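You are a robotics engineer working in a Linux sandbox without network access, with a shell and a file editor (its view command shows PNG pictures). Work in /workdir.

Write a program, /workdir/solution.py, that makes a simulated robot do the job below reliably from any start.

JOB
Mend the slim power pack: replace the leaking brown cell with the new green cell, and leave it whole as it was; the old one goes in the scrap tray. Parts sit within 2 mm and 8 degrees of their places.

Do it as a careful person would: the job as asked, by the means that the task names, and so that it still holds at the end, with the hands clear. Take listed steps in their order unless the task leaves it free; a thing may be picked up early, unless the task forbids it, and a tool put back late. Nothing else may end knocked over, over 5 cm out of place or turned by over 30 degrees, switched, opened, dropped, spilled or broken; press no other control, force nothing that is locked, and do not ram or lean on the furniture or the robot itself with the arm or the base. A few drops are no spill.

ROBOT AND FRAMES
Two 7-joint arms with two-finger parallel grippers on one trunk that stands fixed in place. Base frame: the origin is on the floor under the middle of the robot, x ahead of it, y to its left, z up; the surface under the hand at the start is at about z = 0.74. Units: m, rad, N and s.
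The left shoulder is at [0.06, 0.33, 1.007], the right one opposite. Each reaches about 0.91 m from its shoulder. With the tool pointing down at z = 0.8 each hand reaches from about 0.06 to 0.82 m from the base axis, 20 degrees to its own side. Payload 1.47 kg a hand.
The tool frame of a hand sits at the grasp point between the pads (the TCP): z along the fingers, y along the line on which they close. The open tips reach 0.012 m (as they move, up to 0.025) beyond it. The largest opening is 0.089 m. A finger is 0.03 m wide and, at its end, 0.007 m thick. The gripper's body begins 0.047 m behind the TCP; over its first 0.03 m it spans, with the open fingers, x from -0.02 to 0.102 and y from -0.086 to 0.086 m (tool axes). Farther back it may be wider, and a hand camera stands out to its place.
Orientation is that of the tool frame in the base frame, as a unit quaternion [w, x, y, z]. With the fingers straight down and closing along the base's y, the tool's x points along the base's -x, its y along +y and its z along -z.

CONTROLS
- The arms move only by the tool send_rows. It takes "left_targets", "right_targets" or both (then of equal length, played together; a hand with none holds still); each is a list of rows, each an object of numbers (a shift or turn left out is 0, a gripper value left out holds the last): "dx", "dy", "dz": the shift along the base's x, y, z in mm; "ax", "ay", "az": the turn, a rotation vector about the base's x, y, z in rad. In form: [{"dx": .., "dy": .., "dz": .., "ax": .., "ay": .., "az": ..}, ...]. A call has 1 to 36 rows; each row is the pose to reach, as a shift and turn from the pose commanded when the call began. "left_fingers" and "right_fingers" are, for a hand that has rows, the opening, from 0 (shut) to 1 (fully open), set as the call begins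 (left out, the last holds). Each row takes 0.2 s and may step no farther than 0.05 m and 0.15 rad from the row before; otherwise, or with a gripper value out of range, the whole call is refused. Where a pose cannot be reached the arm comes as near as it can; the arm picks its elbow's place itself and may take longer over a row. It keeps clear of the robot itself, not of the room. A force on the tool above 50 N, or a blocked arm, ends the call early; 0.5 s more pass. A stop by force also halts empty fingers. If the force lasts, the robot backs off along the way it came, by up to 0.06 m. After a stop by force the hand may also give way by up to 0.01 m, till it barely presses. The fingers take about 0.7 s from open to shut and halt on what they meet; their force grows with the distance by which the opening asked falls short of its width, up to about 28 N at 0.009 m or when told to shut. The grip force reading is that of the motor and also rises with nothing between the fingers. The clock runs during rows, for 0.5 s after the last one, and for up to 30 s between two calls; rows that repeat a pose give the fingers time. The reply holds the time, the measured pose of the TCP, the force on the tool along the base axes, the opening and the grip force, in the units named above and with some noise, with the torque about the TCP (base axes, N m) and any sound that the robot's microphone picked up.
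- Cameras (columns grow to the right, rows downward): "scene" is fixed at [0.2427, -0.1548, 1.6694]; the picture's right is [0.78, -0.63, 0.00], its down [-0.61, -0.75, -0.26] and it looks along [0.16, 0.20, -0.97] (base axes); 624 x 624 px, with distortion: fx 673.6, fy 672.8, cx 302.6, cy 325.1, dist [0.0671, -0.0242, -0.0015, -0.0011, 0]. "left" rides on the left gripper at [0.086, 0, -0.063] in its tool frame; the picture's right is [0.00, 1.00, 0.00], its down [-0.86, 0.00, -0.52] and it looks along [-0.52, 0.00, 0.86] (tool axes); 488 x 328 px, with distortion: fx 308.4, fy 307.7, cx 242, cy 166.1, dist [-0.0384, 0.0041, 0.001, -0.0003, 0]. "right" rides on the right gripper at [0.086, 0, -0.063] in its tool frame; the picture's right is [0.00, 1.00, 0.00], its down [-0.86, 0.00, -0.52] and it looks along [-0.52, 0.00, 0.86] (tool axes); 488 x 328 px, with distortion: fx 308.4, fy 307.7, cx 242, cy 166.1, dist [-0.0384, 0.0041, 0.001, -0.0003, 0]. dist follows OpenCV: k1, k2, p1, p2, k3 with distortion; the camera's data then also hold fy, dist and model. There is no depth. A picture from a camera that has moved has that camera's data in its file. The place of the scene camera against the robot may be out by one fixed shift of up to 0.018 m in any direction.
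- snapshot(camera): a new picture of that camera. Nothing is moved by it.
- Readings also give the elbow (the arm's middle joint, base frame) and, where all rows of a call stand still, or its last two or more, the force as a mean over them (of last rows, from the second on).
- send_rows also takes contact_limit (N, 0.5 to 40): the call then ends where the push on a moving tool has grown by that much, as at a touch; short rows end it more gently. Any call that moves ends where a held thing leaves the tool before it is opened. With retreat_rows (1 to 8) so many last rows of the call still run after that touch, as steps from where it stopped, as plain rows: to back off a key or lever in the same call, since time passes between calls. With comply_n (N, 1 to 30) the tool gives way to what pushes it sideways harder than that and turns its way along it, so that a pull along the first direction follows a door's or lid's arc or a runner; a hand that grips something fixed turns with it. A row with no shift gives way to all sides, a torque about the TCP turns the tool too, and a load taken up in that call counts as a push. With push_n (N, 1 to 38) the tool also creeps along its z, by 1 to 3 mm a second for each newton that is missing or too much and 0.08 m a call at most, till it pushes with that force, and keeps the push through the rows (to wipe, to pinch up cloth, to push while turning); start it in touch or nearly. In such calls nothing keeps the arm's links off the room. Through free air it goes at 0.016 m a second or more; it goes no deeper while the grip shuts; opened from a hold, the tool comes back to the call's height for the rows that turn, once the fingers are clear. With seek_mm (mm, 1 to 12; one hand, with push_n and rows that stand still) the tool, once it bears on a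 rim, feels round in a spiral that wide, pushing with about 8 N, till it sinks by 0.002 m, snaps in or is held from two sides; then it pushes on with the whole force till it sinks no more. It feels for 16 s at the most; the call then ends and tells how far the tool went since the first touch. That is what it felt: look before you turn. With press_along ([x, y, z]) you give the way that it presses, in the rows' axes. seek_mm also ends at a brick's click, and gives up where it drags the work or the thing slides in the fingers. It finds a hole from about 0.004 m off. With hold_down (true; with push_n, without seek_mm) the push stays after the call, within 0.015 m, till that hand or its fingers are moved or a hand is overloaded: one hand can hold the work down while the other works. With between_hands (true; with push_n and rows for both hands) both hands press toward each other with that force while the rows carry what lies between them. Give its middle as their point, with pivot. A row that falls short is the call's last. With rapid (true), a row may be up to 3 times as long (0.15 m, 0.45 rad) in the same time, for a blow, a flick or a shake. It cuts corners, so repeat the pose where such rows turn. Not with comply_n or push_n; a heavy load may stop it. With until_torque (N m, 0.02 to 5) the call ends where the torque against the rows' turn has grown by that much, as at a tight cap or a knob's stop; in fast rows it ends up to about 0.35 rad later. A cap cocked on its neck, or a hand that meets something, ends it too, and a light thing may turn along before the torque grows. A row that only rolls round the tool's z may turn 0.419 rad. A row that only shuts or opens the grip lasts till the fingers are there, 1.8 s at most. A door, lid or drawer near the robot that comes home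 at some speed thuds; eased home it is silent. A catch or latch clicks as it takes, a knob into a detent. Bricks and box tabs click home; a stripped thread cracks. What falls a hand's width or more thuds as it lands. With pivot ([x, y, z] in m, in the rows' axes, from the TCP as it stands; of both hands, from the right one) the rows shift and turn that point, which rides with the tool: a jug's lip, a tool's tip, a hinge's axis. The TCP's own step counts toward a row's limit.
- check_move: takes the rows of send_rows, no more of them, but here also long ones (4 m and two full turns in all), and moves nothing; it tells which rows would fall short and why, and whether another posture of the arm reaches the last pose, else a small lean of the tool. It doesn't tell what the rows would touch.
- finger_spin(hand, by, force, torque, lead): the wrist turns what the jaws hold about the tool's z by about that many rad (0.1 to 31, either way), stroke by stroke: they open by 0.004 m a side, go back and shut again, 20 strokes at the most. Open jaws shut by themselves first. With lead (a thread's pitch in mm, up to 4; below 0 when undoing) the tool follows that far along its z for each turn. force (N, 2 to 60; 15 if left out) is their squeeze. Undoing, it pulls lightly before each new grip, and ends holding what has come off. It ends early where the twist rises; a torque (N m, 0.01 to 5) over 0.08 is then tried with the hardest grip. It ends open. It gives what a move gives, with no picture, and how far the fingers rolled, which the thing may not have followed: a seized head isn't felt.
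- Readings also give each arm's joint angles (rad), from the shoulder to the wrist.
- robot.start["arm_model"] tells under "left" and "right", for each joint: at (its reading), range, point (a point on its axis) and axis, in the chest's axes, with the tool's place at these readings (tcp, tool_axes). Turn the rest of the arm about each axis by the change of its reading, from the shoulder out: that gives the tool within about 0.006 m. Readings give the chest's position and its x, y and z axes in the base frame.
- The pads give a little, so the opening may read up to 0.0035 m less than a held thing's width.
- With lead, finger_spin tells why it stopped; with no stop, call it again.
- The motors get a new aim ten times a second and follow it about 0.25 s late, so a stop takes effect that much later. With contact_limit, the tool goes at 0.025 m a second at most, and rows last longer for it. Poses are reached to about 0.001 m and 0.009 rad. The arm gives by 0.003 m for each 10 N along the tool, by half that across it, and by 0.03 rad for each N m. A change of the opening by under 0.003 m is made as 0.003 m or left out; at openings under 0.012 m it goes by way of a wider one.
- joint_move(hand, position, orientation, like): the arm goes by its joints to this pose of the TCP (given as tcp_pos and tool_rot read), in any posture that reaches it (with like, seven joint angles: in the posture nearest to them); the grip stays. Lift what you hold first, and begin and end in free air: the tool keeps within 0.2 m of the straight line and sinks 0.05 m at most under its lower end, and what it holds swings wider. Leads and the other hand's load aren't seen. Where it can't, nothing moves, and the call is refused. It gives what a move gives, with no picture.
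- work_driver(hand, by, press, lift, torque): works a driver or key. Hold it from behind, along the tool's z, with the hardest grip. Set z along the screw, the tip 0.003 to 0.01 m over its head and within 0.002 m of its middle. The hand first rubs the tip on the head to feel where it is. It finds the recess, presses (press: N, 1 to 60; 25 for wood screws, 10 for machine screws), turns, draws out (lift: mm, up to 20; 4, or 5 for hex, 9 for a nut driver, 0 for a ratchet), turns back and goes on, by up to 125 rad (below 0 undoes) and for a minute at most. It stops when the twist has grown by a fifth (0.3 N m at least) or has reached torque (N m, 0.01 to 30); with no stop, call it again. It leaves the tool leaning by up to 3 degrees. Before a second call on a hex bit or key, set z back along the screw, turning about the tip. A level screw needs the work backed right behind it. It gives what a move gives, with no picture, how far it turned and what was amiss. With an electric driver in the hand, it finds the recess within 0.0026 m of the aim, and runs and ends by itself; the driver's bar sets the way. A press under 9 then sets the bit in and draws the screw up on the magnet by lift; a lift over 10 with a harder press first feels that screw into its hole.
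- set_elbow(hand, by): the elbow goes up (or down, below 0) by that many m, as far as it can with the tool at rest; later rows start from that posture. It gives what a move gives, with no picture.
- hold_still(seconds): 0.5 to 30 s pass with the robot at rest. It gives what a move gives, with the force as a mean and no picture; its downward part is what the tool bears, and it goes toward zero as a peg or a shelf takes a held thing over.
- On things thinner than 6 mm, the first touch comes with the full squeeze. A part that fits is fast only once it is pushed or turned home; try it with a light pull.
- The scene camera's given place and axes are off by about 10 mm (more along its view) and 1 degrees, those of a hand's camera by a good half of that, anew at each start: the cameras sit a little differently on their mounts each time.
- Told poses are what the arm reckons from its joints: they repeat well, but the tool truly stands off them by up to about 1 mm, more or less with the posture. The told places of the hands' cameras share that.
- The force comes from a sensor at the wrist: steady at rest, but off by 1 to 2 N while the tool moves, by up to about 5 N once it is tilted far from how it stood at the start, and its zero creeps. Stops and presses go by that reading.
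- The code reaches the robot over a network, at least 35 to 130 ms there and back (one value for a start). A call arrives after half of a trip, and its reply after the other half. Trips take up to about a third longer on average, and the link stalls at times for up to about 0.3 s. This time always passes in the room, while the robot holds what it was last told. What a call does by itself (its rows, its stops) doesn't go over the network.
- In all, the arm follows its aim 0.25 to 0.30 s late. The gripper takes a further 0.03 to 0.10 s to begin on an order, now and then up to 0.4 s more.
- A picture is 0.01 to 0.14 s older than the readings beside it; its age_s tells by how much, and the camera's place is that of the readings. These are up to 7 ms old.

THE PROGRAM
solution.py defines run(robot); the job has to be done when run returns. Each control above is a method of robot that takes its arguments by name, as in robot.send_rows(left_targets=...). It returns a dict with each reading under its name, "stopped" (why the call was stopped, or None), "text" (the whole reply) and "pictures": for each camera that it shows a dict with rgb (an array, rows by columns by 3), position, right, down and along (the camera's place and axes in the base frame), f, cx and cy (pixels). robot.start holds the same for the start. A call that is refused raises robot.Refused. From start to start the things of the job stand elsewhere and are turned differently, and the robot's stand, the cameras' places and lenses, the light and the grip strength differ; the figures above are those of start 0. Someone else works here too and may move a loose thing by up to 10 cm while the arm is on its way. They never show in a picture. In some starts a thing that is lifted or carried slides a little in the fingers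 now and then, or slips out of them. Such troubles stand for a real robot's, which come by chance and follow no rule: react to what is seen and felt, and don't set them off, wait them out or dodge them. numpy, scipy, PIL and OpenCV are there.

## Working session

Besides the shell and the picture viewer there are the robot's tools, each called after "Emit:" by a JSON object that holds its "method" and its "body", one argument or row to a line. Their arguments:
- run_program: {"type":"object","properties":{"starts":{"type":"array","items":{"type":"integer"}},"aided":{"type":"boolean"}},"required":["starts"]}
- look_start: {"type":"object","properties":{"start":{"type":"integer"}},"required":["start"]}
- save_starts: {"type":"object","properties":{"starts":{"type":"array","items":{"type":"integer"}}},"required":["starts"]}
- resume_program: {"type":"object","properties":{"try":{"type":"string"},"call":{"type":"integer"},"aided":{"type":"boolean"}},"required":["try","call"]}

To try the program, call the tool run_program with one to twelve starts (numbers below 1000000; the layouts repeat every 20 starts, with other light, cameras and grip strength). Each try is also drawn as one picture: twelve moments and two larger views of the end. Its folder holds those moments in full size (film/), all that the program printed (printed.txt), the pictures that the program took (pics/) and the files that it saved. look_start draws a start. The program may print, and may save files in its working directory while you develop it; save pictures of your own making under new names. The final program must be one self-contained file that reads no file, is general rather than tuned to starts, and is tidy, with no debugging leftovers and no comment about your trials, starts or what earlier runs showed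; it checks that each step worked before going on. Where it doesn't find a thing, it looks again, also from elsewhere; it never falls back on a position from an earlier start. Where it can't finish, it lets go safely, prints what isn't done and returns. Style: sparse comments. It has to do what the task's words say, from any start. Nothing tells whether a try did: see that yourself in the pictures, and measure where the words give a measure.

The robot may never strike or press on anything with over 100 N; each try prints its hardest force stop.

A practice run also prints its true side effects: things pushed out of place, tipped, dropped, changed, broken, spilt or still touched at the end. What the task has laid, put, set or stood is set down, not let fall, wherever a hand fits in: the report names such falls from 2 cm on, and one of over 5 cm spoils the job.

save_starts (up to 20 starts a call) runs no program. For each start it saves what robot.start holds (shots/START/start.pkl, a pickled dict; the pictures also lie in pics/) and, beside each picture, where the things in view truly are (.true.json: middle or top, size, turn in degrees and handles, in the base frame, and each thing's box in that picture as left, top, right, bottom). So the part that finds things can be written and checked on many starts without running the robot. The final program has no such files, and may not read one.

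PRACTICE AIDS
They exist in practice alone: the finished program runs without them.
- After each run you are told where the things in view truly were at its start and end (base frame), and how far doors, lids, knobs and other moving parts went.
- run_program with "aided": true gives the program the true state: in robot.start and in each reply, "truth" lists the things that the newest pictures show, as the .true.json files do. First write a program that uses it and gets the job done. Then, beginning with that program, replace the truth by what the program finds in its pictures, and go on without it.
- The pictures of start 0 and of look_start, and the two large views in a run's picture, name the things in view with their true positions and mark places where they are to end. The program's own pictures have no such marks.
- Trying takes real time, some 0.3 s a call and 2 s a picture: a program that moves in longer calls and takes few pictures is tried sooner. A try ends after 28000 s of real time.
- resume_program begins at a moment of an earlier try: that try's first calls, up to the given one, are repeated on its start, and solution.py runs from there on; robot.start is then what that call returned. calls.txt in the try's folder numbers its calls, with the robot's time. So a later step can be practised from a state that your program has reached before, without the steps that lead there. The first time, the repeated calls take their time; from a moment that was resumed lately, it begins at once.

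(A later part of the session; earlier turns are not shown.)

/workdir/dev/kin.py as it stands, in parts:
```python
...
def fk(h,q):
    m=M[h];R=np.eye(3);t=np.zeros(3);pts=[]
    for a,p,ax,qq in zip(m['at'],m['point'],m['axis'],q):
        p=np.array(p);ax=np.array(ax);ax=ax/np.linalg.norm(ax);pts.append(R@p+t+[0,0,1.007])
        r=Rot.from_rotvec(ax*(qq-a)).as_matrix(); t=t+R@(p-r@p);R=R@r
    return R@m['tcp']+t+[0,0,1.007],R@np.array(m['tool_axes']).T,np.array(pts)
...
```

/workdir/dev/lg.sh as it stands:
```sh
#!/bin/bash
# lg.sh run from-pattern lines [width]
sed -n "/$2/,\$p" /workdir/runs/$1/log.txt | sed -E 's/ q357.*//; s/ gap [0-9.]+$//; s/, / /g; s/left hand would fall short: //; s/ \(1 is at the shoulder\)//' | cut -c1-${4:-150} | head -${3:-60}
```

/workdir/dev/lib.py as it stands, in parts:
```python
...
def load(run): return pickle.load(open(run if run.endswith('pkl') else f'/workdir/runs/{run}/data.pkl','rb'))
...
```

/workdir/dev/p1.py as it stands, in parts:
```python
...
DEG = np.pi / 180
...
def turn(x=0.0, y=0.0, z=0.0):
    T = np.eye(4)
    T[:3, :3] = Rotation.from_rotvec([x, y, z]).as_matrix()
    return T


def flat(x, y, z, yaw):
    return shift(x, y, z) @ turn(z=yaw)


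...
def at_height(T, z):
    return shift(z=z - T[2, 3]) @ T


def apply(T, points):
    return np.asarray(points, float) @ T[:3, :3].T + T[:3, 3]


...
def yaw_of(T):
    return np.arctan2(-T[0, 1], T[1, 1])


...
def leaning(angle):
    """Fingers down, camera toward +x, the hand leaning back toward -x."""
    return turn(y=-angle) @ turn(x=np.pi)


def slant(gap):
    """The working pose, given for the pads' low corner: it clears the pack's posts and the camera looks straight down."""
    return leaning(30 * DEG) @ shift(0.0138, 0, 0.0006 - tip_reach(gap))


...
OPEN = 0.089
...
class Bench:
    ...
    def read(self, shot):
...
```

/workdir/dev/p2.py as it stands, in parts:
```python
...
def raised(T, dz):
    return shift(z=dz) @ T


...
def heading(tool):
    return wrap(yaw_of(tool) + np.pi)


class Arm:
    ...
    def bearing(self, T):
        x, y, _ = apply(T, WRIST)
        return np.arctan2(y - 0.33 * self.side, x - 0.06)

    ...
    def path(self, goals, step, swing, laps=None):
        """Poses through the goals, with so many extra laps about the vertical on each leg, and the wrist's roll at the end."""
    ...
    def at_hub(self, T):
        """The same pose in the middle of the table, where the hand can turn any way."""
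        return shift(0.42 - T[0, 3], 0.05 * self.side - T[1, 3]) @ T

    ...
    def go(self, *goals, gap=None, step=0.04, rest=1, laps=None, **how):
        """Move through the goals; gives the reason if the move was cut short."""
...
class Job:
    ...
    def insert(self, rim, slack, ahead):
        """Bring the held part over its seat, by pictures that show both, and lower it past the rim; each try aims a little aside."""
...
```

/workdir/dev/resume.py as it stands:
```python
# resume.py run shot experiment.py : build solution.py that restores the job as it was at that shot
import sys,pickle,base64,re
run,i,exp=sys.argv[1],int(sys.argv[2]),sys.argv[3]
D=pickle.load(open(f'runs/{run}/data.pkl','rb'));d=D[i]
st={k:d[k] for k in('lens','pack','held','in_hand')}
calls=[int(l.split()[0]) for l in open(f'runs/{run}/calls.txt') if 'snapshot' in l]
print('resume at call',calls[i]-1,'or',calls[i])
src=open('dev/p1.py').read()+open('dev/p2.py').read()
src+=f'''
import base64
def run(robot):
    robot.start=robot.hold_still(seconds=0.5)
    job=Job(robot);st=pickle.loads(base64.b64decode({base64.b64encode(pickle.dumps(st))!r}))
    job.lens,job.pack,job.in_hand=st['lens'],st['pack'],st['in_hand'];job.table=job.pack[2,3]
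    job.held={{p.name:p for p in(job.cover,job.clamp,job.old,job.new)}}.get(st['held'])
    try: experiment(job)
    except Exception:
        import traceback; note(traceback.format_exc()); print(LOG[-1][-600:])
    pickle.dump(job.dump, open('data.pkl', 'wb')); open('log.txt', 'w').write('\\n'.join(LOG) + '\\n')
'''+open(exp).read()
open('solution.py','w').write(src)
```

Emit:
{"method": "run_program", "body": {
  "starts": [29,31,33],
  "aided": true
}}

```text
start 29: the program ran to its end; ended at 649 s after 463 calls; force stops 0; side effects: none; picture: runs/029_start29/film.png
truly, at the start (base frame, m): slim power pack middle [0.443, -0.051, 0.753], turned -65.0 degrees; green cell middle [0.621, 0.073, 0.748], turned -53.0 degrees; cell cover middle [0.435, -0.036, 0.757], turned -65.0 degrees; w scrap top [0.525, -0.19, 0.744], turned -90.0 degrees; cell rest middle [0.525, 0.25, 0.75], turned -90.0 degrees; scrap tray middle [0.525, -0.19, 0.755], turned -90.0 degrees; ink refill middle [0.505, -0.5, 0.797], turned -90.0 degrees; refill board middle [0.505, -0.53, 0.757], turned -90.0 degrees; refill spring middle [0.505, -0.56, 0.754], turned -90.0 degrees
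truly, at the end (base frame, m): slim power pack middle [0.447, -0.054, 0.753], turned -65.0 degrees; cell cover middle [0.44, -0.038, 0.757], turned -64.0 degrees; leaking brown cell middle [0.525, -0.19, 0.752], turned -89.0 degrees; w scrap top [0.525, -0.19, 0.744], turned -90.0 degrees; scrap tray middle [0.525, -0.19, 0.755], turned -90.0 degrees; cell rest middle [0.525, 0.25, 0.75], turned -90.0 degrees; ink refill middle [0.505, -0.5, 0.797], turned -90.0 degrees; leaflet middle [0.808, -0.05, 0.873], turned -85.0 degrees; refill board middle [0.505, -0.53, 0.757], turned -90.0 degrees
CHAOS drop cover [-1.0 37.6 29.0]
the left hand was stopped on its way  82.9
CHAOS drop clamp [-12.1 2.5 23.2]
the left hand was stopped on its way  191.9
CHAOS drop old cell [35.8 4.9 32.2]
the left hand was stopped on its way  283.4
CHAOS drop new cell [0.4 1.8 32.0]
the left hand was stopped on its way  354.8
CHAOS drop clamp [-32.1 5.0 23.2]
the left hand was stopped on its way  476.5
CHAOS drop cover [-1.8 24.5 29.0]
the left hand was stopped on its way  549.0
The pack is mended and the old cell is in the scrap tray.

start 31: the program ran to its end; ended at 930 s after 671 calls; force stops 0; side effects: none; picture: runs/029_start31/film.png
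truly, at the start (base frame, m): slim power pack middle [0.393, -0.096, 0.753], turned -82.0 degrees; green cell middle [0.332, 0.031, 0.748], turned -84.0 degrees; cell cover middle [0.391, -0.079, 0.757], turned -82.0 degrees; w scrap top [0.529, 0.182, 0.744], turned -74.0 degrees; scrap tray middle [0.529, 0.182, 0.755], turned -74.0 degrees; leaflet middle [0.703, 0.145, 0.873], turned -91.0 degrees; cell rest middle [0.425, 0.3, 0.75], turned -90.0 degrees; ink refill middle [0.405, -0.45, 0.797], turned -90.0 degrees; refill board middle [0.405, -0.48, 0.757], turned -90.0 degrees
truly, at the end (base frame, m): slim power pack middle [0.393, -0.108, 0.753], turned -81.0 degrees; cell clamp middle [0.391, -0.092, 0.758], turned -81.0 degrees; green cell middle [0.403, -0.09, 0.752], turned -81.0 degrees; green cell middle [0.378, -0.094, 0.752], turned -81.0 degrees; cell cover middle [0.406, 0.125, 0.75], turned -81.0 degrees; leaking brown cell middle [0.533, 0.183, 0.752], turned -75.0 degrees; w scrap top [0.529, 0.182, 0.744], turned -74.0 degrees; scrap tray middle [0.529, 0.182, 0.755], turned -74.0 degrees; cell rest middle [0.425, 0.3, 0.75], turned -90.0 degrees; ink refill middle [0.405, -0.45, 0.797], turned -90.0 degrees; leaflet middle [0.703, 0.145, 0.873], turned -91.0 degrees; refill board middle [0.405, -0.48, 0.757], turned -90.0 degrees; black charging insert middle [0.375, 0.555, 0.756], turned -107.0 degrees
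CHAOS drop cover [-0.7 20.0 29.0]
the left hand was stopped on its way  82.0
the fingers met something beside the cover 151.3
CHAOS drop clamp [-5.6 0.8 23.2]
the left hand was stopped on its way  242.9
CHAOS drop old cell [0.1 0.0 20.0]
the old cell slipped out of the fingers  325.6
CHAOS drop clamp [-11.1 2.6 23.2]
the left hand was stopped on its way  449.2
the fingers met something beside the cover 544.3
CHAOS drop cover [-1.1 2.5 29.0]
the left hand was stopped on its way  569.5
the cover came down on something  664.0
the cover came down on something  678.6
Stopped because the cover came down on something. Not done: put the cover back.

start 33: the program ran to its end; ended at 586 s after 411 calls; force stops 0; side effects: none; picture: runs/029_start33/film.png
truly, at the start (base frame, m): slim power pack middle [0.467, -0.014, 0.753], turned -134.0 degrees; green cell middle [0.523, 0.261, 0.748], turned 150.0 degrees; cell cover middle [0.48, -0.001, 0.757], turned -134.0 degrees; w scrap top [0.439, -0.157, 0.744], turned -168.0 degrees; scrap tray middle [0.439, -0.157, 0.755], turned -168.0 degrees; cell rest middle [0.464, 0.118, 0.75], turned -78.0 degrees; leaflet middle [0.7, -0.062, 0.873], turned -93.0 degrees; black charging insert middle [0.375, 0.405, 0.756], turned -107.0 degrees
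truly, at the end (base frame, m): slim power pack middle [0.469, -0.016, 0.753], turned -134.0 degrees; cell clamp middle [0.345, 0.131, 0.746], turned -134.0 degrees; green cell middle [0.489, -0.013, 0.752], turned -134.0 degrees; green cell middle [0.377, 0.266, 0.748], turned -133.0 degrees; cell cover middle [0.351, 0.036, 0.75], turned -75.0 degrees; leaking brown cell middle [0.439, -0.154, 0.752], turned -168.0 degrees; w scrap top [0.439, -0.157, 0.744], turned -168.0 degrees; black charging insert middle [0.375, 0.405, 0.756], turned -107.0 degrees; cell rest middle [0.464, 0.12, 0.75], turned -77.0 degrees; brass thumb nut middle [0.485, 0.418, 0.755], turned 90.0 degrees; nut board middle [0.485, 0.445, 0.747], turned -90.0 degrees; red mains insert middle [0.375, 0.49, 0.756], turned -102.0 degrees; brass thumb nut middle [0.485, 0.472, 0.755], turned 90.0 degrees
CHAOS drop cover [4.5 -26.6 29.0]
the left hand was stopped on its way  81.2
CHAOS drop clamp [0.1 -18.9 23.2]
the left hand was stopped on its way  208.1
the fingers met something beside the clamp 275.5
the fingers met something beside the clamp 292.3
the fingers met something beside the clamp 342.3
CHAOS drop new cell [-26.1 -19.2 32.3]
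the left hand was stopped on its way  475.5
the place is out of the left hand's reach  558.3
it found no way there; nothing moved  559.9
the place is out of the left hand's reach  561.1
Stopped because the place is out of the left hand's reach. Not done: fit the new cell; put the clamp back; put the cover back.
```

```bash
cd /workdir; for r in 029_start29 029_start31 029_start33; do echo "=== $r"; grep -E -A0 "CHAOS|TROUBLE|^drag|^short" runs/$r/log.txt | cut -c1-75 | grep -v "short -\?[01]\." | head -32 | tr '\n' '|'; echo; done; dev/lg.sh 029_start33 'CHAOS drop new' 60 150
```

```text
=== 029_start29
--|CHAOS drop cover [-1.0 37.6 29.0]|--|TROUBLE the left hand was stopped on its way [(' pack', [0.443, -0.051, 0.7|--|drag cover [-20.0 30.0 0.0] -0.1|dragged [0.1 -0.4 0.2 0.1 -0.3 -0.4] [-0.8 -0.7 2.7]|--|--|--|CHAOS drop clamp [-12.1 2.5 23.2]|--|TROUBLE the left hand was stopped on its way [(' pack', [0.443, -0.05, 0.75|--|--|short 4.5|--|CHAOS drop old cell [35.8 4.9 32.2]|--|TROUBLE the left hand was stopped on its way [(' pack', [0.444, -0.05, 0.75|--|short 3.4|--|--|CHAOS drop new cell [0.4 1.8 32.0]|--|TROUBLE the left hand was stopped on its way [(' pack', [0.443, -0.05, 0.75|--|short 3.5|--|--|--|
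=== 029_start31
--|CHAOS drop cover [-0.7 20.0 29.0]|--|TROUBLE the left hand was stopped on its way [(' pack', [0.393, -0.096, 0.7|--|drag cover [-0.0 50.0 0.0] 4.0|--|dragged [-0.5 0.1 14.8 0.3 0.0 -0.3] [0.2 0.0 0.2]|--|short 4.8|TROUBLE the fingers met something beside the cover [(' pack', [0.393, -0.09|--|drag cover [-0.0 60.0 0.0] 4.5|--|dragged [-0.2 0.7 3.4 0.3 -0.1 0.1] [0.5 -0.2 -0.1]|--|--|--|CHAOS drop clamp [-5.6 0.8 23.2]|--|TROUBLE the left hand was stopped on its way [(' pack', [0.393, -0.096, 0.7|--|--|short 4.4|--|CHAOS drop old cell [0.1 0.0 20.0]|--|TROUBLE the old cell slipped out of the fingers [(' pack', [0.391, -0.097, |--|--|--|--|
=== 029_start33
--|CHAOS drop cover [4.5 -26.6 29.0]|--|TROUBLE the left hand was stopped on its way [(' pack', [0.468, -0.014, 0.7|--|drag cover [40.0 -50.0 0.0] 1.3|--|dragged [0.2 -0.0 21.5 -0.1 0.1 0.3] [0.4 0.2 -0.2]|--|short 2.7|--|--|CHAOS drop clamp [0.1 -18.9 23.2]|--|TROUBLE the left hand was stopped on its way [(' pack', [0.468, -0.015, 0.7|--|drag clamp [-20.0 -120.0 0.0] -2.9|--|dragged [0.1 0.3 13.9 0.3 -0.0 0.2] [1.0 -0.7 3.6]|--|short 6.8|TROUBLE the fingers met something beside the clamp [(' pack', [0.468, -0.01|--|short 4.1|TROUBLE the fingers met something beside the clamp [(' pack', [0.468, -0.01|--|drag clamp [-0.0 -80.0 0.0] 6.4|--|dragged [-0.1 0.4 -0.7 0.1 0.0 -0.1] [0.7 0.6 0.1]|--|short 4.5|TROUBLE the fingers met something beside the clamp [(' pack', [0.468, -0.01|
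CHAOS drop new cell [-26.1 -19.2 32.3]
 stop left the held thing left the tool [0.3 0.4 -0.6]
TROUBLE the left hand was stopped on its way [(' pack' [0.468 -0.015 0.753] -134.0 0) (' cell' [0.523 0.261 0.785] 150.0 97) ('cover' [0.351 0.036 0.7
awkward 0.0
#60 aside new cell t 479.0
#61 above new cell t 480.9
  pack [-0.4 -0.4 -0.0] 6 err [-1.0 0.5 1.4 0.2] tilt 0
  pinpoint new cell share 95.6 z -0.3 tilt [-0.0 -1.2] err [-0.3 1.0 0.6 -0.6] tilt 53
  off seat 29.0 -4.3 2.8
 stop left touch's [0.4 0.5 0.7]
drag new cell [-120.0 0.0 0.0] -0.9
dragged [0.6 0.4 0.9 0.0 0.0 -0.3] [-0.6 -0.4 2.9]
 miss left [-0.9 0.4 1.2 -0.0 0.0 0.0]
leaflet in the way
leaflet in the way
leaflet in the way
#62 aside new cell t 509.0
#63 above new cell t 510.7
  pinpoint new cell share 88.3 z -1.3 tilt [-0.0 1.2] err [0.1 0.9 -0.5 0.2] tilt 56
short -0.5
grip new cell 16.1 [0.5 0.7 0.7] 27.7
#64 lifted t 523.8
  held new cell [-0.2 0.2 -0.5 0.0 0.5 -0.1] 56.1 err [0.4 1.6 0.2 -0.2] tilt 56
spot [-140.0 -200.0 8.0]
#65 aside t 526.9
  held new cell [-0.3 0.2 -0.5 0.0 0.5 -0.3] 58.2 err [-0.7 1.4 0.0 0.1] tilt 56
 stop left touch's [0.3 1.1 0.3]
set down new cell -0.6
#66 aside new cell t 544.0
#67 above new cell t 545.7
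  pinpoint new cell share 89.5 z -1.4 tilt [0.0 0.9] err [-0.6 0.8 -0.6 -0.1] tilt 56
short 0.2
grip new cell 16.1 [0.2 0.6 -0.3] 28.4
#68 lifted t 558.3
  held new cell [0.1 0.3 0.1 0.0 0.0 -0.6] 55.2 err [0.0 1.2 1.2 -0.7] tilt 56
no route [0 0 0 0] row 2 3 4 (row 2: joint 1 5 at its end; short by 0.111 m and 0.0 rad; anothe
no route [0 0 0 0 0 0] row 3 4 5 6 (row 3: joint 1 5 at its end; short by 0.047 m and 0.017 rad; a
no route [0 0 0 0 0 0] row 2 3 4 5 6 (row 2: joint 1 5 at its end; short by 0.046 m and 0.0 rad; 
TROUBLE the place is out of the left hand's reach [(' pack' [0.469 -0.016 0.753] -134.0 0) ('clamp' [0.345 0.131 0.746] -134.0 180) (' cell' [0.421 0.
TROUBLE it found no way there; nothing moved [(' pack' [0.469 -0.016 0.753] -134.0 0) ('clamp' [0.345 0.131 0.746] -134.0 180) (' cell' [0.421 0.225 0
awkward 0.0
#69 lifted t 561.1
  held new cell [0.2 0.3 0.0 0.0 0.1 -0.5] 61.2 err [-0.8 1.2 0.3 -0.6] tilt 56
no route [0 0 0 0] row 2 3 4 (row 2: joint 1 5 at its end; short by 0.101 m and 0.0 rad; anothe
no route [0 0 0 0 0 0] row 3 4 5 6 (row 3: joint 1 5 at its end; short by 0.034 m and 0.0 rad; ano
no route [0 0 0 0 0 0] row 2 3 4 5 6 (row 2: joint 1 5 at its end; short by 0.032 m and 0.0 rad; 
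TROUBLE the place is out of the left hand's reach [(' pack' [0.469 -0.016 0.753] -134.0 0) ('clamp' [0.345 0.131 0.746] -134.0 180) (' cell' [0.42 0.2
TROUBLE it found no way there; nothing moved [(' pack' [0.469 -0.016 0.753] -134.0 0) ('clamp' [0.345 0.131 0.746] -134.0 180) (' cell' [0.42 0.224 0.
awkward 0.0
#70 lifted t 563.9
  held new cell [0.2 0.1 0.0 0.0 0.1 -0.2] 58.5 err [-0.8 1.1 0.2 -0.3] tilt 56
no route [0 0 0 0] row 2 3 4 (row 2: joint 1 5 at its end; short by 0.102 m and 0.0 rad; anothe
no route [0 0 0 0 0 0] row 3 4 5 6 (row 3: joint 1 5 at its end; short by 0.035 m and 0.0 rad; ano
no route [0 0 0 0 0 0] row 2 3 4 5 6 (row 2: joint 1 5 at its end; short by 0.032 m and 0.0 rad; 
TROUBLE the place is out of the left hand's reach [(' pack' [0.469 -0.016 0.753] -134.0 0) ('clamp' [0.345 0.131 0.746] -134.0 180) (' cell' [0.42 0.2
TROUBLE it found no way there; nothing moved [(' pack' [0.469 -0.016 0.753] -134.0 0) ('clamp' [0.345 0.131 0.746] -134.0 180) (' cell' [0.42 0.224 0.
awkward 0.0
#71 lifted t 566.5
  held new cell [0.3 0.1 0.0 -0.0 0.1 -0.2] 56.6 err [-0.8 1.0 0.2 -0.3] tilt 56
no route [0 0 0 0] row 2 3 4 (row 2: joint 1 5 at its end; short by 0.102 m and 0.0 rad; anothe
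```

```bash
cd /workdir; dev/lg.sh 029_start31 'put the cover back' 75 140
```

```text
== put the cover back
#73 aside cover t 534.5
#74 above cover t 536.3
  pinpoint cover share 87.6 z -7.3 tilt [-10.0 -1.1] err [-1.6 1.6 -7.6 -0.2] tilt 180
  off seat 103.6 -14.3 10.1
 stop left touch's [-0.2 -0.7 1.4]
short 6.3
TROUBLE the fingers met something beside the cover [(' pack' [0.392 -0.103 0.753] -82.0 0) ('clamp' [0.39 -0.087 0.758] -82.0 0) (' cell' [0
awkward 0.0
#75 aside cover t 547.9
#76 above cover t 549.7
  pinpoint cover share 88.9 z -3.6 tilt [0.0 0.3] err [-2.1 -0.7 -3.9 -0.1] tilt 180
  off seat 101.3 -10.6 0.7
short 0.0
grip cover 54.0 [0.1 -0.5 0.4] 27.6
#77 lifted t 564.4
  held cover [-0.4 -0.0 -0.5 -0.0 -0.7 -0.1] 65.8 err [-2.0 0.4 -4.1 -0.2] tilt 180
CHAOS drop cover [-1.1 2.5 29.0]
 stop left the held thing left the tool [0.1 -0.6 0.5]
TROUBLE the left hand was stopped on its way [(' pack' [0.392 -0.103 0.753] -82.0 0) ('clamp' [0.39 -0.087 0.758] -82.0 0) (' cell' [0.403 -
awkward 0.0
#78 aside cover t 574.1
#79 above cover t 575.9
  pack [-0.0 -0.0 0.0] 6 err [0.1 0.2 0.2 0.5] tilt 0
  pinpoint cover share 83.6 z 14.6 tilt [-0.9 -0.9] err [0.4 -1.7 -9.7 0.3] tilt 180
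  off seat 1.8 7.6 1.3
#80 before holder t 584.6
  pack [0.1 0.0 -0.1] 6 err [0.1 0.2 0.2 0.5] tilt 0
#81 holder above t 590.4
  pack [-0.0 0.1 -0.1] 6 err [0.1 0.2 0.2 0.4] tilt 0
holder gap 54.0 [-0.4 0.8 0.6]
#82 over cover t 598.9
  pack [-0.1 -0.3 -0.4] 6 err [0.0 -0.0 -0.8 0.0] tilt 0
  fit cover [1.5 -0.3 -0.1 -0.0 0.1 0.4] share 66.7 True err [1.8 -2.0 -9.8 0.1] tilt 180
short -0.3
grip cover 54.0 [-0.3 -0.7 0.6] 27.5
#83 lifted t 611.5
  held cover [-0.0 0.3 -5.6 0.0 -0.4 -1.4] 82.6 err [0.7 0.2 -14.8 -0.6] tilt 179
spot [10.0 -100.0 20.0]
#84 aside t 614.6
  held cover [-0.9 0.2 -5.9 0.0 -0.7 -1.0] 89.0 err [0.2 0.3 -15.6 -0.7] tilt 179
set down cover -2.9
#85 aside cover t 634.2
#86 above cover t 636.0
  pinpoint cover share 85.5 z -9.9 tilt [-0.1 -0.5] err [-2.1 -2.0 -10.2 -0.3] tilt 180
 stop left touch's [-0.2 -0.7 1.0]
short 2.7
grip cover 54.0 [1.2 -1.8 5.1] 28.3
#87 lifted t 650.3
  held cover [-0.4 0.5 -4.6 0.0 0.3 0.0] 65.3 err [-1.7 -0.7 -14.8 -0.3] tilt 180
#88 line up cover t 653.0
  pack [-0.2 0.0 0.1] 6 err [-0.1 0.0 0.2 0.1] tilt 0
  held cover [-0.4 0.4 -4.6 0.0 0.3 0.0] 66.7 err [-1.8 -0.5 -14.8 -0.1] tilt 180
#89 line up cover t 654.9
  pack [0.3 -0.2 -0.0] 6 err [0.2 -0.2 0.2 0.1] tilt 0
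  held cover [-0.4 0.4 -4.5 0.0 0.4 -0.0] 66.7 err [-2.0 -0.2 -15.1 -0.1] tilt 180
 stop left touch's [-0.5 -0.6 1.2]
set down cover 5.5
#90 high t 661.8
  held cover [-0.4 0.4 -4.7 0.0 0.0 0.0] 65.3 err [-2.6 0.0 -14.9 0.4] tilt 180
TROUBLE the cover came down on something [(' pack' [0.392 -0.103 0.753] -82.0 0) (' cell' [0.377 -0.089 0.752] -81.0 6) ('cover' [0.39 -0.09
awkward 0.0
#91 lifted t 665.5
  held cover [-0.4 0.4 -4.6 0.0 0.2 0.0] 66.7 err [-1.7 0.0 -15.2 0.3] tilt 180
#92 line up cover t 667.6
  pack [-0.4 0.1 -0.1] 6 err [-0.1 -0.1 0.2 0.0] tilt 0
  held cover [-0.4 0.4 -4.6 0.0 0.2 -0.0] 66.7 err [-2.1 -0.5 -15.0 0.3] tilt 180
#93 line up cover t 669.5
  pack [0.1 -0.1 0.2] 6 err [-0.0 -0.2 0.2 0.2] tilt 0
  held cover [-0.4 0.4 -4.6 0.0 0.1 0.0] 66.7 err [-1.7 -0.0 -14.7 -0.2] tilt 180
 stop left touch's [-0.2 -1.0 1.3]
set down cover 5.3
#94 high t 676.4
  held cover [-0.4 0.4 -4.7 0.0 -0.0 0.1] 65.3 err [-2.0 -0.7 -15.0 0.4] tilt 180
TROUBLE the cover came down on something [(' pack' [0.392 -0.103 0.753] -82.0 0) (' cell' [0.378 -0.089 0.752] -81.0 6) ('cover' [0.39 -0.08
```

```bash
cd /workdir; grep -E "^#(59|6[0-9]) " runs/029_start33/log.txt; grep -n "joint_move" runs/029_start33/calls.txt | head -3; grep -h "unwound" runs/*/log.txt; python - <<'E'
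import pickle,numpy as np
s=pickle.load(open('/workdir/shots/0/start.pkl','rb'))
for j in s['arm_model']['left']['joints'] if 'joints' in s['arm_model']['left'] else s['arm_model']['left']: print(j)
E
sed -n 1,40p dev/kin.py
```

```text
#59 lifted t 470.4 gap 16.1 q357 [0.8 -0.6 -3.1]
#60 aside new cell t 479.0 gap 88.9 q357 [0.9 -0.0 -2.0]
#61 above new cell t 480.9 gap 46.0 q357 [0.8 -0.1 -2.0]
#62 aside new cell t 509.0 gap 88.9 q357 [-0.2 -0.8 2.0]
#63 above new cell t 510.7 gap 46.3 q357 [-0.2 -0.8 1.9]
#64 lifted t 523.8 gap 16.1 q357 [-0.2 -0.7 1.9]
#65 aside t 526.9 gap 16.1 q357 [-0.3 -1.0 2.1]
#66 aside new cell t 544.0 gap 88.9 q357 [-2.7 -3.1 0.8]
#67 above new cell t 545.7 gap 46.0 q357 [-2.7 -3.1 0.8]
#68 lifted t 558.3 gap 16.1 q357 [-2.7 -3.1 0.8]
#69 lifted t 561.1 gap 16.1 q357 [-2.7 -3.0 0.9]
unwound [2.3 -0.4 -1.9 2.7 0.1 -0.1 -1.0] [1.4 -0.2 -0.8 2.6 0.6 0.3 -1.1]
unwound [1.1 -1.1 -1.7 3.1 -1.5 0.6 -0.3] [1.4 -0.2 -0.8 2.6 0.6 0.3 -1.1]
unwound [-0.4 -0.7 0.3 3.0 1.1 0.6 -1.6] [-0.3 -0.1 1.1 2.7 0.6 0.0 -0.4]
unwound [-0.3 -0.1 1.1 2.7 0.6 0.0 -0.4] [-0.3 -0.1 1.1 2.7 0.6 0.0 -0.4]
unwound [0.8 -0.8 -0.6 3.1 -1.0 0.3 0.6] [1.1 -0.1 -0.5 2.6 -0.8 0.1 0.8]
unwound [0.8 -0.8 -0.6 3.1 -1.0 0.3 0.6] [1.1 -0.1 -0.6 2.6 -0.8 0.1 0.8]
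unwound [-1.4 -0.1 2.3 2.4 1.0 0.4 -1.5] [-1.1 0.4 1.6 2.5 0.2 0.4 -1.3]
unwound [-1.1 0.4 1.6 2.5 0.2 0.4 -1.3] [-1.1 0.4 1.6 2.5 0.1 0.4 -1.2]
unwound [-1.1 0.4 1.6 2.5 0.1 0.4 -1.2] [-1.1 0.4 1.6 2.5 0.1 0.4 -1.2]
unwound [-1.1 0.4 1.6 2.5 0.1 0.4 -1.2] [-1.1 0.4 1.6 2.5 0.1 0.4 -1.2]
unwound [-1.1 0.4 1.6 2.5 0.1 0.4 -1.2] [-1.1 0.5 1.6 2.5 0.0 0.4 -1.2]
unwound [-1.1 0.5 1.6 2.5 0.0 0.4 -1.2] [-1.1 0.5 1.6 2.5 0.0 0.4 -1.1]
unwound [-1.1 0.5 1.6 2.5 0.0 0.4 -1.1] [-1.1 0.5 1.6 2.5 -0.0 0.4 -1.1]
unwound [-1.1 0.5 1.6 2.5 -0.0 0.4 -1.1] [-1.1 0.5 1.6 2.5 -0.1 0.4 -1.1]
unwound [-1.1 0.5 1.6 2.5 -0.1 0.4 -1.1] [-1.1 0.5 1.6 2.5 -0.1 0.4 -1.0]
unwound [-1.1 0.5 1.6 2.5 -0.1 0.4 -1.0] [-1.1 0.5 1.6 2.5 -0.1 0.4 -1.0]
unwound [-1.1 0.5 1.6 2.5 -0.1 0.4 -1.0] [-1.1 0.5 1.6 2.5 -0.1 0.4 -1.0]
unwound [-1.1 0.5 1.6 2.5 -0.1 0.4 -1.0] [-1.1 0.5 1.6 2.5 -0.2 0.4 -1.0]
unwound [-1.1 0.5 1.6 2.5 -0.2 0.4 -1.0] [-1.1 0.6 1.6 2.5 -0.2 0.4 -1.0]
unwound [-1.1 0.6 1.6 2.5 -0.2 0.4 -1.0] [-1.1 0.6 1.6 2.5 -0.2 0.4 -1.0]
unwound [-1.1 0.6 1.6 2.5 -0.2 0.4 -1.0] [-1.1 0.6 1.6 2.5 -0.2 0.4 -0.9]
unwound [-1.1 0.6 1.6 2.5 -0.2 0.4 -0.9] [-1.1 0.6 1.6 2.5 -0.3 0.4 -0.9]
unwound [-1.1 0.6 1.6 2.5 -0.3 0.4 -0.9] [-1.1 0.6 1.6 2.5 -0.3 0.4 -0.9]
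unwound [-1.1 0.6 1.6 2.5 -0.3 0.4 -0.9] [-1.1 0.6 1.6 2.5 -0.3 0.4 -0.9]
unwound [0.4 0.4 -0.1 1.9 0.8 0.6 -1.5] [1.6 -0.1 -0.9 2.6 0.7 0.2 -1.2]
unwound [1.1 0.6 -0.9 1.9 1.2 0.9 -1.7] [1.6 -0.1 -0.9 2.6 0.7 0.2 -1.2]
unwound [1.1 0.6 -0.9 1.9 1.2 0.9 -1.7] [1.6 -0.1 -1.0 2.6 0.7 0.2 -1.2]
unwound [1.1 0.6 -1.0 1.9 1.2 0.9 -1.7] [1.7 -0.1 -1.0 2.6 0.7 0.2 -1.2]
unwound [1.1 0.6 -1.0 1.9 1.2 0.9 -1.7] [1.7 -0.2 -1.0 2.6 0.6 0.2 -1.1]
unwound [1.1 0.6 -1.0 1.9 1.3 0.9 -1.7] [1.7 -0.2 -1.0 2.6 0.7 0.2 -1.2]
unwound [1.1 0.6 -1.0 1.9 1.3 0.9 -1.7] [1.7 -0.2 -1.0 2.6 0.7 0.2 -1.2]
unwound [1.1 0.6 -1.0 1.9 1.3 0.9 -1.7] [1.7 -0.2 -1.0 2.6 0.7 0.2 -1.1]
unwound [1.1 0.6 -1.0 1.9 1.3 0.9 -1.7] [1.7 -0.2 -1.0 2.6 0.7 0.2 -1.1]
unwound [1.1 0.6 -1.0 1.9 1.3 1.0 -1.7] [1.7 -0.2 -1.0 2.6 0.7 0.2 -1.1]
unwound [1.1 0.6 -1.0 1.9 1.3 0.9 -1.7] [1.7 -0.2 -1.0 2.6 0.6 0.2 -1.1]
unwound [0.3 -0.1 0.5 2.7 0.9 0.1 -0.9] [-0.1 -0.1 0.8 2.6 1.0 0.1 -1.1]
at
range
point
axis
slides
tcp
tool_axes
import numpy as np, pickle, json
from scipy.spatial.transform import Rotation as Rot
from scipy.optimize import least_squares
D=np.pi/180
def Rz(a): return Rot.from_rotvec([0,0,a]).as_matrix()
def Ry(a): return Rot.from_rotvec([0,a,0]).as_matrix()
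def Rx(a): return Rot.from_rotvec([a,0,0]).as_matrix()
DOWN=np.diag([-1.,1,-1])
M=pickle.load(open('/workdir/shots/0/start.pkl','rb'))['arm_model']
def fk(h,q):
    m=M[h];R=np.eye(3);t=np.zeros(3);pts=[]
    for a,p,ax,qq in zip(m['at'],m['point'],m['axis'],q):
        p=np.array(p);ax=np.array(ax);ax=ax/np.linalg.norm(ax);pts.append(R@p+t+[0,0,1.007])
        r=Rot.from_rotvec(ax*(qq-a)).as_matrix(); t=t+R@(p-r@p);R=R@r
    return R@m['tcp']+t+[0,0,1.007],R@np.array(m['tool_axes']).T,np.array(pts)
def ik(h,p,R,q3=0):
    sh=np.array([0.06,0.33 if h=='left' else -0.33]); w=p-R[:,2]*0.247; az=np.arctan2(*(w[:2]-sh)[::-1])
    sg=-1 if h=='left' else 1
    best=None
    for q7 in(0,2,-2):
      for q6 in (1.0,-0.5):
        def res(q):
            a,b,_=fk(h,q); return np.r_[(a-p)*10,(b-R).ravel(),(q[2]-q3)*.3,q[4]*0.001]
        s=least_squares(res,[sg*az,0.2,q3,2,0,q6,q7],max_nfev=40)
        s.x[6]=(s.x[6]+np.pi)%(2*np.pi)-np.pi
        c=s.cost+0.001*abs(s.x[4])
        if best is None or c<best[0]: best=(c,s.x,s.cost)
      if best[2]<1e-4 and abs(best[1][4])<1.5: break
    return best[1],best[2]
def truth(s):
    T={}
    for c in ['scene','left','right']:
        for t in json.load(open(f'/workdir/shots/{s}/pics/000_{c}.true.json'))['things']: T[t['name']]=t
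    return T
if __name__=='__main__':
    np.set_printoptions(precision=2,suppress=True,linewidth=200)
    for s in range(20):
        t=truth(s)['slim power pack'];P=np.r_[t['centre'][:2],0];yw=t['yaw']*D
        R=Rz(yw+np.pi)@Ry(30*D)@DOWN;p=P+Rz(yw)@[-0.0205,0,0.752]-R@[-0.0138,0,0.0248]
        q,c=ik('left',p,R);o=f'{s:2d} {t["yaw"]:5.0f} L {q[[1,3,4,5,6]]} d={np.linalg.norm(fk("left",q)[2][5]-[.06,.33,1.007]):.2f} {c>1e-4:d}'
```

```bash
cd /workdir; cat > /tmp/x.py <<'E'
def experiment(job):
    h=job.hand; print(np.round(h.read('joint angles'),2))
    h.go(at_height(h.aim, job.table+0.13))
    for name,goal in (('hub13',h.at_hub(h.aim)),('hub30',raised(h.at_hub(h.aim),0.17)),('hub90',flat(0.42,0.05,1.0,-90*DEG)@slant(OPEN)),('start',flat(0.39,0.04,1.047,0)@turn(y=np.pi))):
        x, y, z, w = Rotation.from_matrix(goal[:3, :3]).as_quat().tolist()
        like = [-h.side * h.bearing(goal), 0.2, 0, 2, 0, 1.2, 0]
        try:
            job.state = job.robot.joint_move(hand='left', position=goal[:3, 3].tolist(), orientation=[w, x, y, z], like=like)
            print(name,np.round(h.read('joint angles'),2),job.state['stopped']); h.aim=h.pose
        except job.robot.Refused as e: print(name,e)
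E
python dev/resume.py 029_start33 68 /tmp/x.py; python - <<'E'
import pickle,numpy as np
s=pickle.load(open('/workdir/shots/0/start.pkl','rb'))
print(np.round(s['arm_model']['left']['range'],2).tolist())
E
```

```text
resume at call 362 or 363
[[-3.05, 3.05], [-2.02, 2.06], [-3.05, 3.05], [-0.05, 3.16], [-3.05, 3.05], [-1.66, 3.11], [-3.05, 3.05]]
```

Emit:
{"method": "resume_program", "body": {
  "try": "029_start33",
  "call": 363,
  "aided": true
}}

```text
start 33: the program ran to its end; ended at 561 s after 6 calls; force stops 0; side effects: w bank cell b is still touched; picture: runs/030_start33/film.png
truly, at the start (base frame, m): slim power pack middle [0.467, -0.014, 0.753], turned -134.0 degrees; green cell middle [0.523, 0.261, 0.748], turned 150.0 degrees; cell cover middle [0.48, -0.001, 0.757], turned -134.0 degrees; w scrap top [0.439, -0.157, 0.744], turned -168.0 degrees; scrap tray middle [0.439, -0.157, 0.755], turned -168.0 degrees; cell rest middle [0.464, 0.118, 0.75], turned -78.0 degrees; leaflet middle [0.7, -0.062, 0.873], turned -93.0 degrees; black charging insert middle [0.375, 0.405, 0.756], turned -107.0 degrees
truly, at the end (base frame, m): slim power pack middle [0.469, -0.016, 0.753], turned -134.0 degrees; cell clamp middle [0.345, 0.131, 0.746], turned -134.0 degrees; green cell middle [0.489, -0.013, 0.752], turned -134.0 degrees; green cell middle [0.421, 0.224, 0.846], turned -134.0 degrees; cell cover middle [0.351, 0.036, 0.75], turned -75.0 degrees; leaking brown cell middle [0.439, -0.154, 0.752], turned -168.0 degrees; w scrap top [0.439, -0.157, 0.744], turned -168.0 degrees; cell rest middle [0.464, 0.12, 0.75], turned -77.0 degrees; black charging insert middle [0.375, 0.405, 0.756], turned -107.0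 degrees; brass thumb nut middle [0.485, 0.418, 0.755], turned 90.0 degrees; nut board middle [0.485, 0.445, 0.747], turned -90.0 degrees; brass thumb nut middle [0.485, 0.472, 0.755], turned 90.0 degrees; red mains insert middle [0.375, 0.49, 0.756], turned -102.0 degrees; leaflet middle [0.7, -0.062, 0.873], turned -93.0 degrees; scrap tray middle [0.439, -0.157, 0.755], turned -168.0 degrees
[ 2.82 -0.78 -2.66  1.67 -3.06 -1.1   0.84]
hub13 it found no way there; nothing moved
hub30 it found no way there; nothing moved
hub90 it found no way there; nothing moved
start it found no way there; nothing moved
```

```bash
cd /workdir; cat > /tmp/x.py <<'E'
def experiment(job):
    h=job.hand; print(np.round(h.read('joint angles'),2))
    h.go(at_height(h.aim, job.table+0.13))
    for rep in range(2):
      for name,goal in (('hub13',h.at_hub(h.aim)),('down',flat(0.40,0.10,1.05,heading(h.aim))@leaning(0))):
        x, y, z, w = Rotation.from_matrix(goal[:3, :3]).as_quat().tolist()
        for part in ('both','wrist','shoulder','same'):
            good = [-h.side * h.bearing(goal), 0.2, 0, 2, 0, 1.2, 0]; now=list(h.read('joint angles'))
            like={'both':good,'wrist':now[:4]+good[4:],'shoulder':good[:4]+now[4:],'same':now}[part]
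            try:
                job.state = job.robot.joint_move(hand='left', position=goal[:3, 3].tolist(), orientation=[w, x, y, z], like=like)
                print(name,part,np.round(h.read('joint angles'),1),job.state['stopped']); h.aim=h.pose;break
            except job.robot.Refused as e: print(name,part,'no')
E
python dev/resume.py 029_start33 68 /tmp/x.py
```

```text
resume at call 362 or 363
```

Emit:
{"method": "resume_program", "body": {
  "try": "029_start33",
  "call": 363,
  "aided": true
}}

```text
start 33: the program ran to its end; ended at 562 s after 18 calls; force stops 0; side effects: w bank cell b is still touched; picture: runs/031_start33/film.png
truly, at the start (base frame, m): slim power pack middle [0.467, -0.014, 0.753], turned -134.0 degrees; green cell middle [0.523, 0.261, 0.748], turned 150.0 degrees; cell cover middle [0.48, -0.001, 0.757], turned -134.0 degrees; w scrap top [0.439, -0.157, 0.744], turned -168.0 degrees; scrap tray middle [0.439, -0.157, 0.755], turned -168.0 degrees; cell rest middle [0.464, 0.118, 0.75], turned -78.0 degrees; leaflet middle [0.7, -0.062, 0.873], turned -93.0 degrees; black charging insert middle [0.375, 0.405, 0.756], turned -107.0 degrees
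truly, at the end (base frame, m): slim power pack middle [0.469, -0.016, 0.753], turned -134.0 degrees; cell clamp middle [0.345, 0.131, 0.746], turned -134.0 degrees; green cell middle [0.489, -0.013, 0.752], turned -134.0 degrees; green cell middle [0.421, 0.225, 0.846], turned -134.0 degrees; cell cover middle [0.351, 0.036, 0.75], turned -75.0 degrees; leaking brown cell middle [0.439, -0.154, 0.752], turned -168.0 degrees; w scrap top [0.439, -0.157, 0.744], turned -168.0 degrees; cell rest middle [0.464, 0.12, 0.75], turned -77.0 degrees; black charging insert middle [0.375, 0.405, 0.756], turned -107.0 degrees; brass thumb nut middle [0.485, 0.418, 0.755], turned 90.0 degrees; nut board middle [0.485, 0.445, 0.747], turned -90.0 degrees; brass thumb nut middle [0.485, 0.472, 0.755], turned 90.0 degrees; red mains insert middle [0.375, 0.49, 0.756], turned -102.0 degrees; leaflet middle [0.7, -0.062, 0.873], turned -93.0 degrees; scrap tray middle [0.439, -0.157, 0.755], turned -168.0 degrees
[ 2.82 -0.78 -2.66  1.67 -3.06 -1.1   0.84]
hub13 both no
hub13 wrist no
hub13 shoulder no
hub13 same no
down both no
down wrist no
down shoulder no
down same no
hub13 both no
hub13 wrist no
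hub13 shoulder no
hub13 same no
down both no
down wrist no
down shoulder no
down same no
```

```bash
cd /workdir; cat > /tmp/x.py <<'E'
def experiment(job):
    h=job.hand
    h.go(at_height(h.aim, job.table+0.13)); print(np.round(h.read('joint angles'),2))
    def jm(name,goal):
        x, y, z, w = Rotation.from_matrix(goal[:3, :3]).as_quat().tolist()
        for part in ('both','wrist','shoulder','none'):
            good = [-h.side * h.bearing(goal), 0.2, 0, 2, 0, 1.2, 0]; now=list(h.read('joint angles'))
            like={'both':good,'wrist':now[:4]+good[4:],'shoulder':good[:4]+now[4:],'same':now}.get(part)
            try:
                job.state = job.robot.joint_move(hand='left', position=goal[:3, 3].tolist(), orientation=[w, x, y, z], **({'like':like} if like else {}))
                print(name,part,np.round(h.read('joint angles'),1),job.state['stopped']); h.aim=h.pose;break
            except job.robot.Refused as e: print(name,part,'no')
    for by in (0.1,-0.08):
        job.state=job.robot.set_elbow(hand='left',by=by); h.aim=h.pose; print(by,np.round(h.read('joint angles'),2))
        jm('hub',h.at_hub(h.aim))
    jm('hub',h.at_hub(h.aim))
E
python dev/resume.py 029_start33 68 /tmp/x.py
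```

```text
resume at call 362 or 363
```

Emit:
{"method": "resume_program", "body": {
  "try": "029_start33",
  "call": 363,
  "aided": true
}}

```text
start 33: the program ran to its end; ended at 564 s after 16 calls; force stops 0; side effects: w bank cell b is still touched; picture: runs/032_start33/film.png
truly, at the start (base frame, m): slim power pack middle [0.467, -0.014, 0.753], turned -134.0 degrees; green cell middle [0.523, 0.261, 0.748], turned 150.0 degrees; cell cover middle [0.48, -0.001, 0.757], turned -134.0 degrees; w scrap top [0.439, -0.157, 0.744], turned -168.0 degrees; scrap tray middle [0.439, -0.157, 0.755], turned -168.0 degrees; cell rest middle [0.464, 0.118, 0.75], turned -78.0 degrees; leaflet middle [0.7, -0.062, 0.873], turned -93.0 degrees; black charging insert middle [0.375, 0.405, 0.756], turned -107.0 degrees
truly, at the end (base frame, m): slim power pack middle [0.469, -0.016, 0.753], turned -134.0 degrees; cell clamp middle [0.345, 0.131, 0.746], turned -134.0 degrees; green cell middle [0.489, -0.013, 0.752], turned -134.0 degrees; green cell middle [0.42, 0.225, 0.846], turned -134.0 degrees; cell cover middle [0.351, 0.036, 0.75], turned -75.0 degrees; leaking brown cell middle [0.439, -0.154, 0.752], turned -168.0 degrees; w scrap top [0.439, -0.157, 0.744], turned -168.0 degrees; cell rest middle [0.464, 0.12, 0.75], turned -77.0 degrees; black charging insert middle [0.375, 0.405, 0.756], turned -107.0 degrees; brass thumb nut middle [0.485, 0.418, 0.755], turned 90.0 degrees; nut board middle [0.485, 0.445, 0.747], turned -90.0 degrees; brass thumb nut middle [0.485, 0.472, 0.755], turned 90.0 degrees; red mains insert middle [0.375, 0.49, 0.756], turned -102.0 degrees; leaflet middle [0.7, -0.062, 0.873],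 turned -93.0 degrees; scrap tray middle [0.439, -0.157, 0.755], turned -168.0 degrees
[ 2.82 -0.66 -2.66  1.66 -3.01 -1.22  0.86]
0.1 [ 2.97 -0.62 -2.88  1.67 -2.89 -1.23  0.74]
hub both no
hub wrist no
hub shoulder no
hub none no
-0.08 [ 2.84 -0.65 -2.69  1.66 -3.   -1.22  0.84]
hub both no
hub wrist no
hub shoulder no
hub none no
hub both no
hub wrist no
hub shoulder no
hub none no
```

```bash
cd /workdir; for r in runs/02[4-9]_start*; do python - $r <<'E'
import sys,re,numpy as np
t=open(sys.argv[1]+'/log.txt').read()
q=np.array([[float(x) for x in m.split()] for m in re.findall(r'q357 \[(.*?)\]',t)])
print(sys.argv[1][5:].replace('_start','/'),abs(q).max(0).tolist(),t.count('no route'),t.count('unwound'),end=' | ')
E
done
```

```text
024/11 [0.2, 1.3, 1.7] 0 0 | 025/12 [2.2, 3.1, 3.0] 33 4 | 025/15 [2.3, 1.2, 2.8] 0 0 | 025/16 [2.6, 1.6, 2.5] 9 18 | 025/17 [1.2, 2.1, 2.2] 0 0 | 025/18 [2.4, 1.9, 2.3] 3 0 | 025/19 [0.9, 1.4, 2.0] 36 11 | 025/20 [2.7, 1.3, 2.5] 0 0 | 025/8 [2.1, 1.8, 1.8] 0 0 | 026/12 [1.5, 3.1, 3.0] 0 0 | 026/16 [0.6, 1.6, 2.1] 0 0 | 026/18 [2.5, 2.1, 2.3] 3 0 | 026/19 [0.5, 1.0, 3.1] 6 0 | 026/21 [0.4, 1.0, 2.8] 0 0 | 026/22 [1.2, 1.3, 2.4] 21 0 | 026/23 [0.8, 1.1, 2.2] 0 0 | 026/8 [2.1, 1.3, 1.8] 0 0 | 027/24 [0.6, 1.0, 2.7] 0 0 | 027/25 [1.5, 1.3, 2.5] 0 0 | 027/26 [1.6, 2.4, 2.4] 0 0 | 027/32 [1.9, 1.5, 2.3] 0 0 | 028/25 [1.5, 1.3, 2.5] 0 0 | 028/27 [2.4, 1.6, 2.7] 6 0 | 028/29 [0.6, 1.3, 2.0] 0 0 | 028/30 [0.9, 2.2, 3.0] 3 1 | 028/31 [2.3, 1.3, 2.0] 0 0 | 028/33 [0.9, 0.9, 3.0] 0 0 | 029/29 [2.5, 2.6, 2.8] 0 0 | 029/31 [0.5, 1.5, 2.0] 3 0 | 029/33 [2.7, 3.1, 3.1] 18 0 | 
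```

```bash
cd /workdir; for r in 025_start15 025_start20 026_start12 026_start18 026_start8 028_start27; do python - $r <<'E'
import sys,re,numpy as np
exec(open('/workdir/dev/lib.py').read())
t=open('runs/'+sys.argv[1]+'/log.txt').read(); D=load(sys.argv[1]); o=[]
for i,tag,m in re.findall(r'#(\d+) (.*?) t .*?q357 \[(.*?)\]',t):
    q=[float(x) for x in m.split()]; T=D[int(i)]['tool']; w=apply(T,(0,0,-0.247))
    if abs(q[0])>1.7 or abs(q[1])>1.9: o.append(f"#{i} {tag[:9]} {m} r{np.hypot(w[0]-.06,w[1]-.33):.2f} h{(yaw_of(T)/DEG)%360-180:.0f}")
print(sys.argv[1],len(o),'; '.join(o[:4]+['...']+o[4:][-2:]))
E
done
```

```text
025_start15 22 #23 above new -1.8 1.0 -1.5 r0.32 h-23; #25 line up n -2.3 -0.2 -2.0 r0.62 h-140; #26 line up n -2.3 -0.2 -2.0 r0.61 h-139; #27 aside new -2.2 -0.2 -2.0 r0.61 h-140; ...; #45 aside cov -2.0 -0.4 -1.9 r0.62 h-141; #46 above cov -2.1 -0.4 -1.8 r0.63 h-141
025_start20 26 #25 line up n 2.7 1.1 -1.8 r0.55 h-98; #26 line up n 2.6 1.2 -1.8 r0.55 h-98; #27 aside new 2.5 1.1 -1.8 r0.52 h-98; #28 above new 2.6 1.2 -1.8 r0.55 h-98; ...; #49 aside cov 2.4 1.1 -1.8 r0.53 h-99; #50 above cov 2.5 1.2 -1.8 r0.56 h-99
026_start12 4 #6 cal 1.5 3.1 -2.4 r0.24 h-14; #7 cal 0.7 3.0 -3.0 r0.24 h-34; #8 cal 0.6 2.6 -2.5 r0.20 h-34; #9 slide 0.2 2.5 -2.4 r0.25 h-34; ...
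026_start18 12 #26 aside new -2.5 -2.1 1.4 r0.29 h-68; #27 above new -2.5 -2.1 1.3 r0.33 h-68; #28 lifted -2.2 -1.4 0.6 r0.33 h-68; #29 line up n -1.8 -1.2 0.0 r0.30 h-69; ...; #45 line up c -1.8 -1.2 -0.1 r0.31 h-69; #46 line up c -1.8 -1.2 -0.0 r0.31 h-69
026_start8 3 #15 aside -1.9 -0.0 -1.3 r0.42 h-98; #22 tray -2.1 -1.0 -0.2 r0.54 h-91; #23 in tray -1.9 -1.1 -0.1 r0.51 h-89; ...
028_start27 36 #18 aside cla -1.9 0.2 -1.8 r0.45 h-97; #19 above cla -2.1 0.1 -1.7 r0.48 h-97; #20 lifted -2.4 -0.0 -1.4 r0.60 h-98; #21 aside -2.2 0.0 -1.8 r0.52 h-97; ...; #88 lifted -1.8 -1.0 -0.6 r0.49 h-96; #90 line up c -1.8 -0.9 -1.0 r0.47 h-96
```

```bash
cd /workdir; python - <<'E'
import sys; sys.path.insert(0,'dev')
from kin import *
for q in ([0.7,0,0,2.3,0,0,0],[0.7,0,0,2.3,0,0,-1.57]):
    p,R,_=fk('left',q); print(p.round(3),R.round(2).tolist())
exec(open('dev/p1.py').read()); print((flat(0.37,0.06,0.93,-40*DEG)@leaning(48*DEG))[:3,:3].round(2).tolist())
E
cat > /tmp/x.py <<'E'
def experiment(job):
    h=job.hand
    h.go(at_height(h.aim, job.table+0.13)); print(np.round(h.read('joint angles'),2))
    def jm(name,goal,like):
        x, y, z, w = Rotation.from_matrix(goal[:3, :3]).as_quat().tolist()
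        try:
            job.state = job.robot.joint_move(hand='left', position=goal[:3, 3].tolist(), orientation=[w, x, y, z], like=list(map(float,like)))
            print(name,np.round(h.read('joint angles'),1),job.state['stopped']); h.aim=h.pose
        except job.robot.Refused as e: print(name,'no')
    S=flat(0.37,0.06,0.93,-40*DEG)@leaning(48*DEG); hub=h.at_hub(h.aim)
    jm('s1',S,np.multiply(h.read('joint angles'),[1,0,1,1,1,0,1]))
    jm('s2',S,[0.7,0,0,2.3,0,0,0])
    jm('hub',hub,[-h.side * h.bearing(hub), 0.2, 0, 2, 0, 1.2, 0])
E
python dev/resume.py 029_start33 68 /tmp/x.py
```

```text
[ 0.514 -0.053  1.022] [[0.51, -0.64, 0.57], [-0.43, -0.76, -0.48], [0.75, 0.0, -0.67]]
[ 0.515 -0.053  1.022] [[-0.64, -0.51, 0.57], [-0.77, 0.43, -0.48], [0.0, -0.75, -0.67]]
[[0.51, -0.64, 0.57], [-0.43, -0.77, -0.48], [0.74, 0.0, -0.67]]
resume at call 362 or 363
```

Emit:
{"method": "resume_program", "body": {
  "try": "029_start33",
  "call": 363,
  "aided": true
}}

```text
start 33: the program ran to its end; ended at 561 s after 5 calls; force stops 0; side effects: w bank cell b is still touched; picture: runs/033_start33/film.png
truly, at the start (base frame, m): slim power pack middle [0.467, -0.014, 0.753], turned -134.0 degrees; green cell middle [0.523, 0.261, 0.748], turned 150.0 degrees; cell cover middle [0.48, -0.001, 0.757], turned -134.0 degrees; w scrap top [0.439, -0.157, 0.744], turned -168.0 degrees; scrap tray middle [0.439, -0.157, 0.755], turned -168.0 degrees; cell rest middle [0.464, 0.118, 0.75], turned -78.0 degrees; leaflet middle [0.7, -0.062, 0.873], turned -93.0 degrees; black charging insert middle [0.375, 0.405, 0.756], turned -107.0 degrees
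truly, at the end (base frame, m): slim power pack middle [0.469, -0.016, 0.753], turned -134.0 degrees; cell clamp middle [0.345, 0.131, 0.746], turned -134.0 degrees; green cell middle [0.489, -0.013, 0.752], turned -134.0 degrees; green cell middle [0.421, 0.225, 0.846], turned -134.0 degrees; cell cover middle [0.351, 0.036, 0.75], turned -75.0 degrees; leaking brown cell middle [0.439, -0.154, 0.752], turned -168.0 degrees; w scrap top [0.439, -0.157, 0.744], turned -168.0 degrees; cell rest middle [0.464, 0.12, 0.75], turned -77.0 degrees; black charging insert middle [0.375, 0.405, 0.756], turned -107.0 degrees; brass thumb nut middle [0.485, 0.418, 0.755], turned 90.0 degrees; nut board middle [0.485, 0.445, 0.747], turned -90.0 degrees; brass thumb nut middle [0.485, 0.472, 0.755], turned 90.0 degrees; red mains insert middle [0.375, 0.49, 0.756], turned -102.0 degrees; leaflet middle [0.7, -0.062, 0.873], turned -93.0 degrees; scrap tray middle [0.439, -0.157, 0.755], turned -168.0 degrees
[ 2.82 -0.66 -2.66  1.66 -3.01 -1.22  0.86]
s1 no
s2 no
hub no
```

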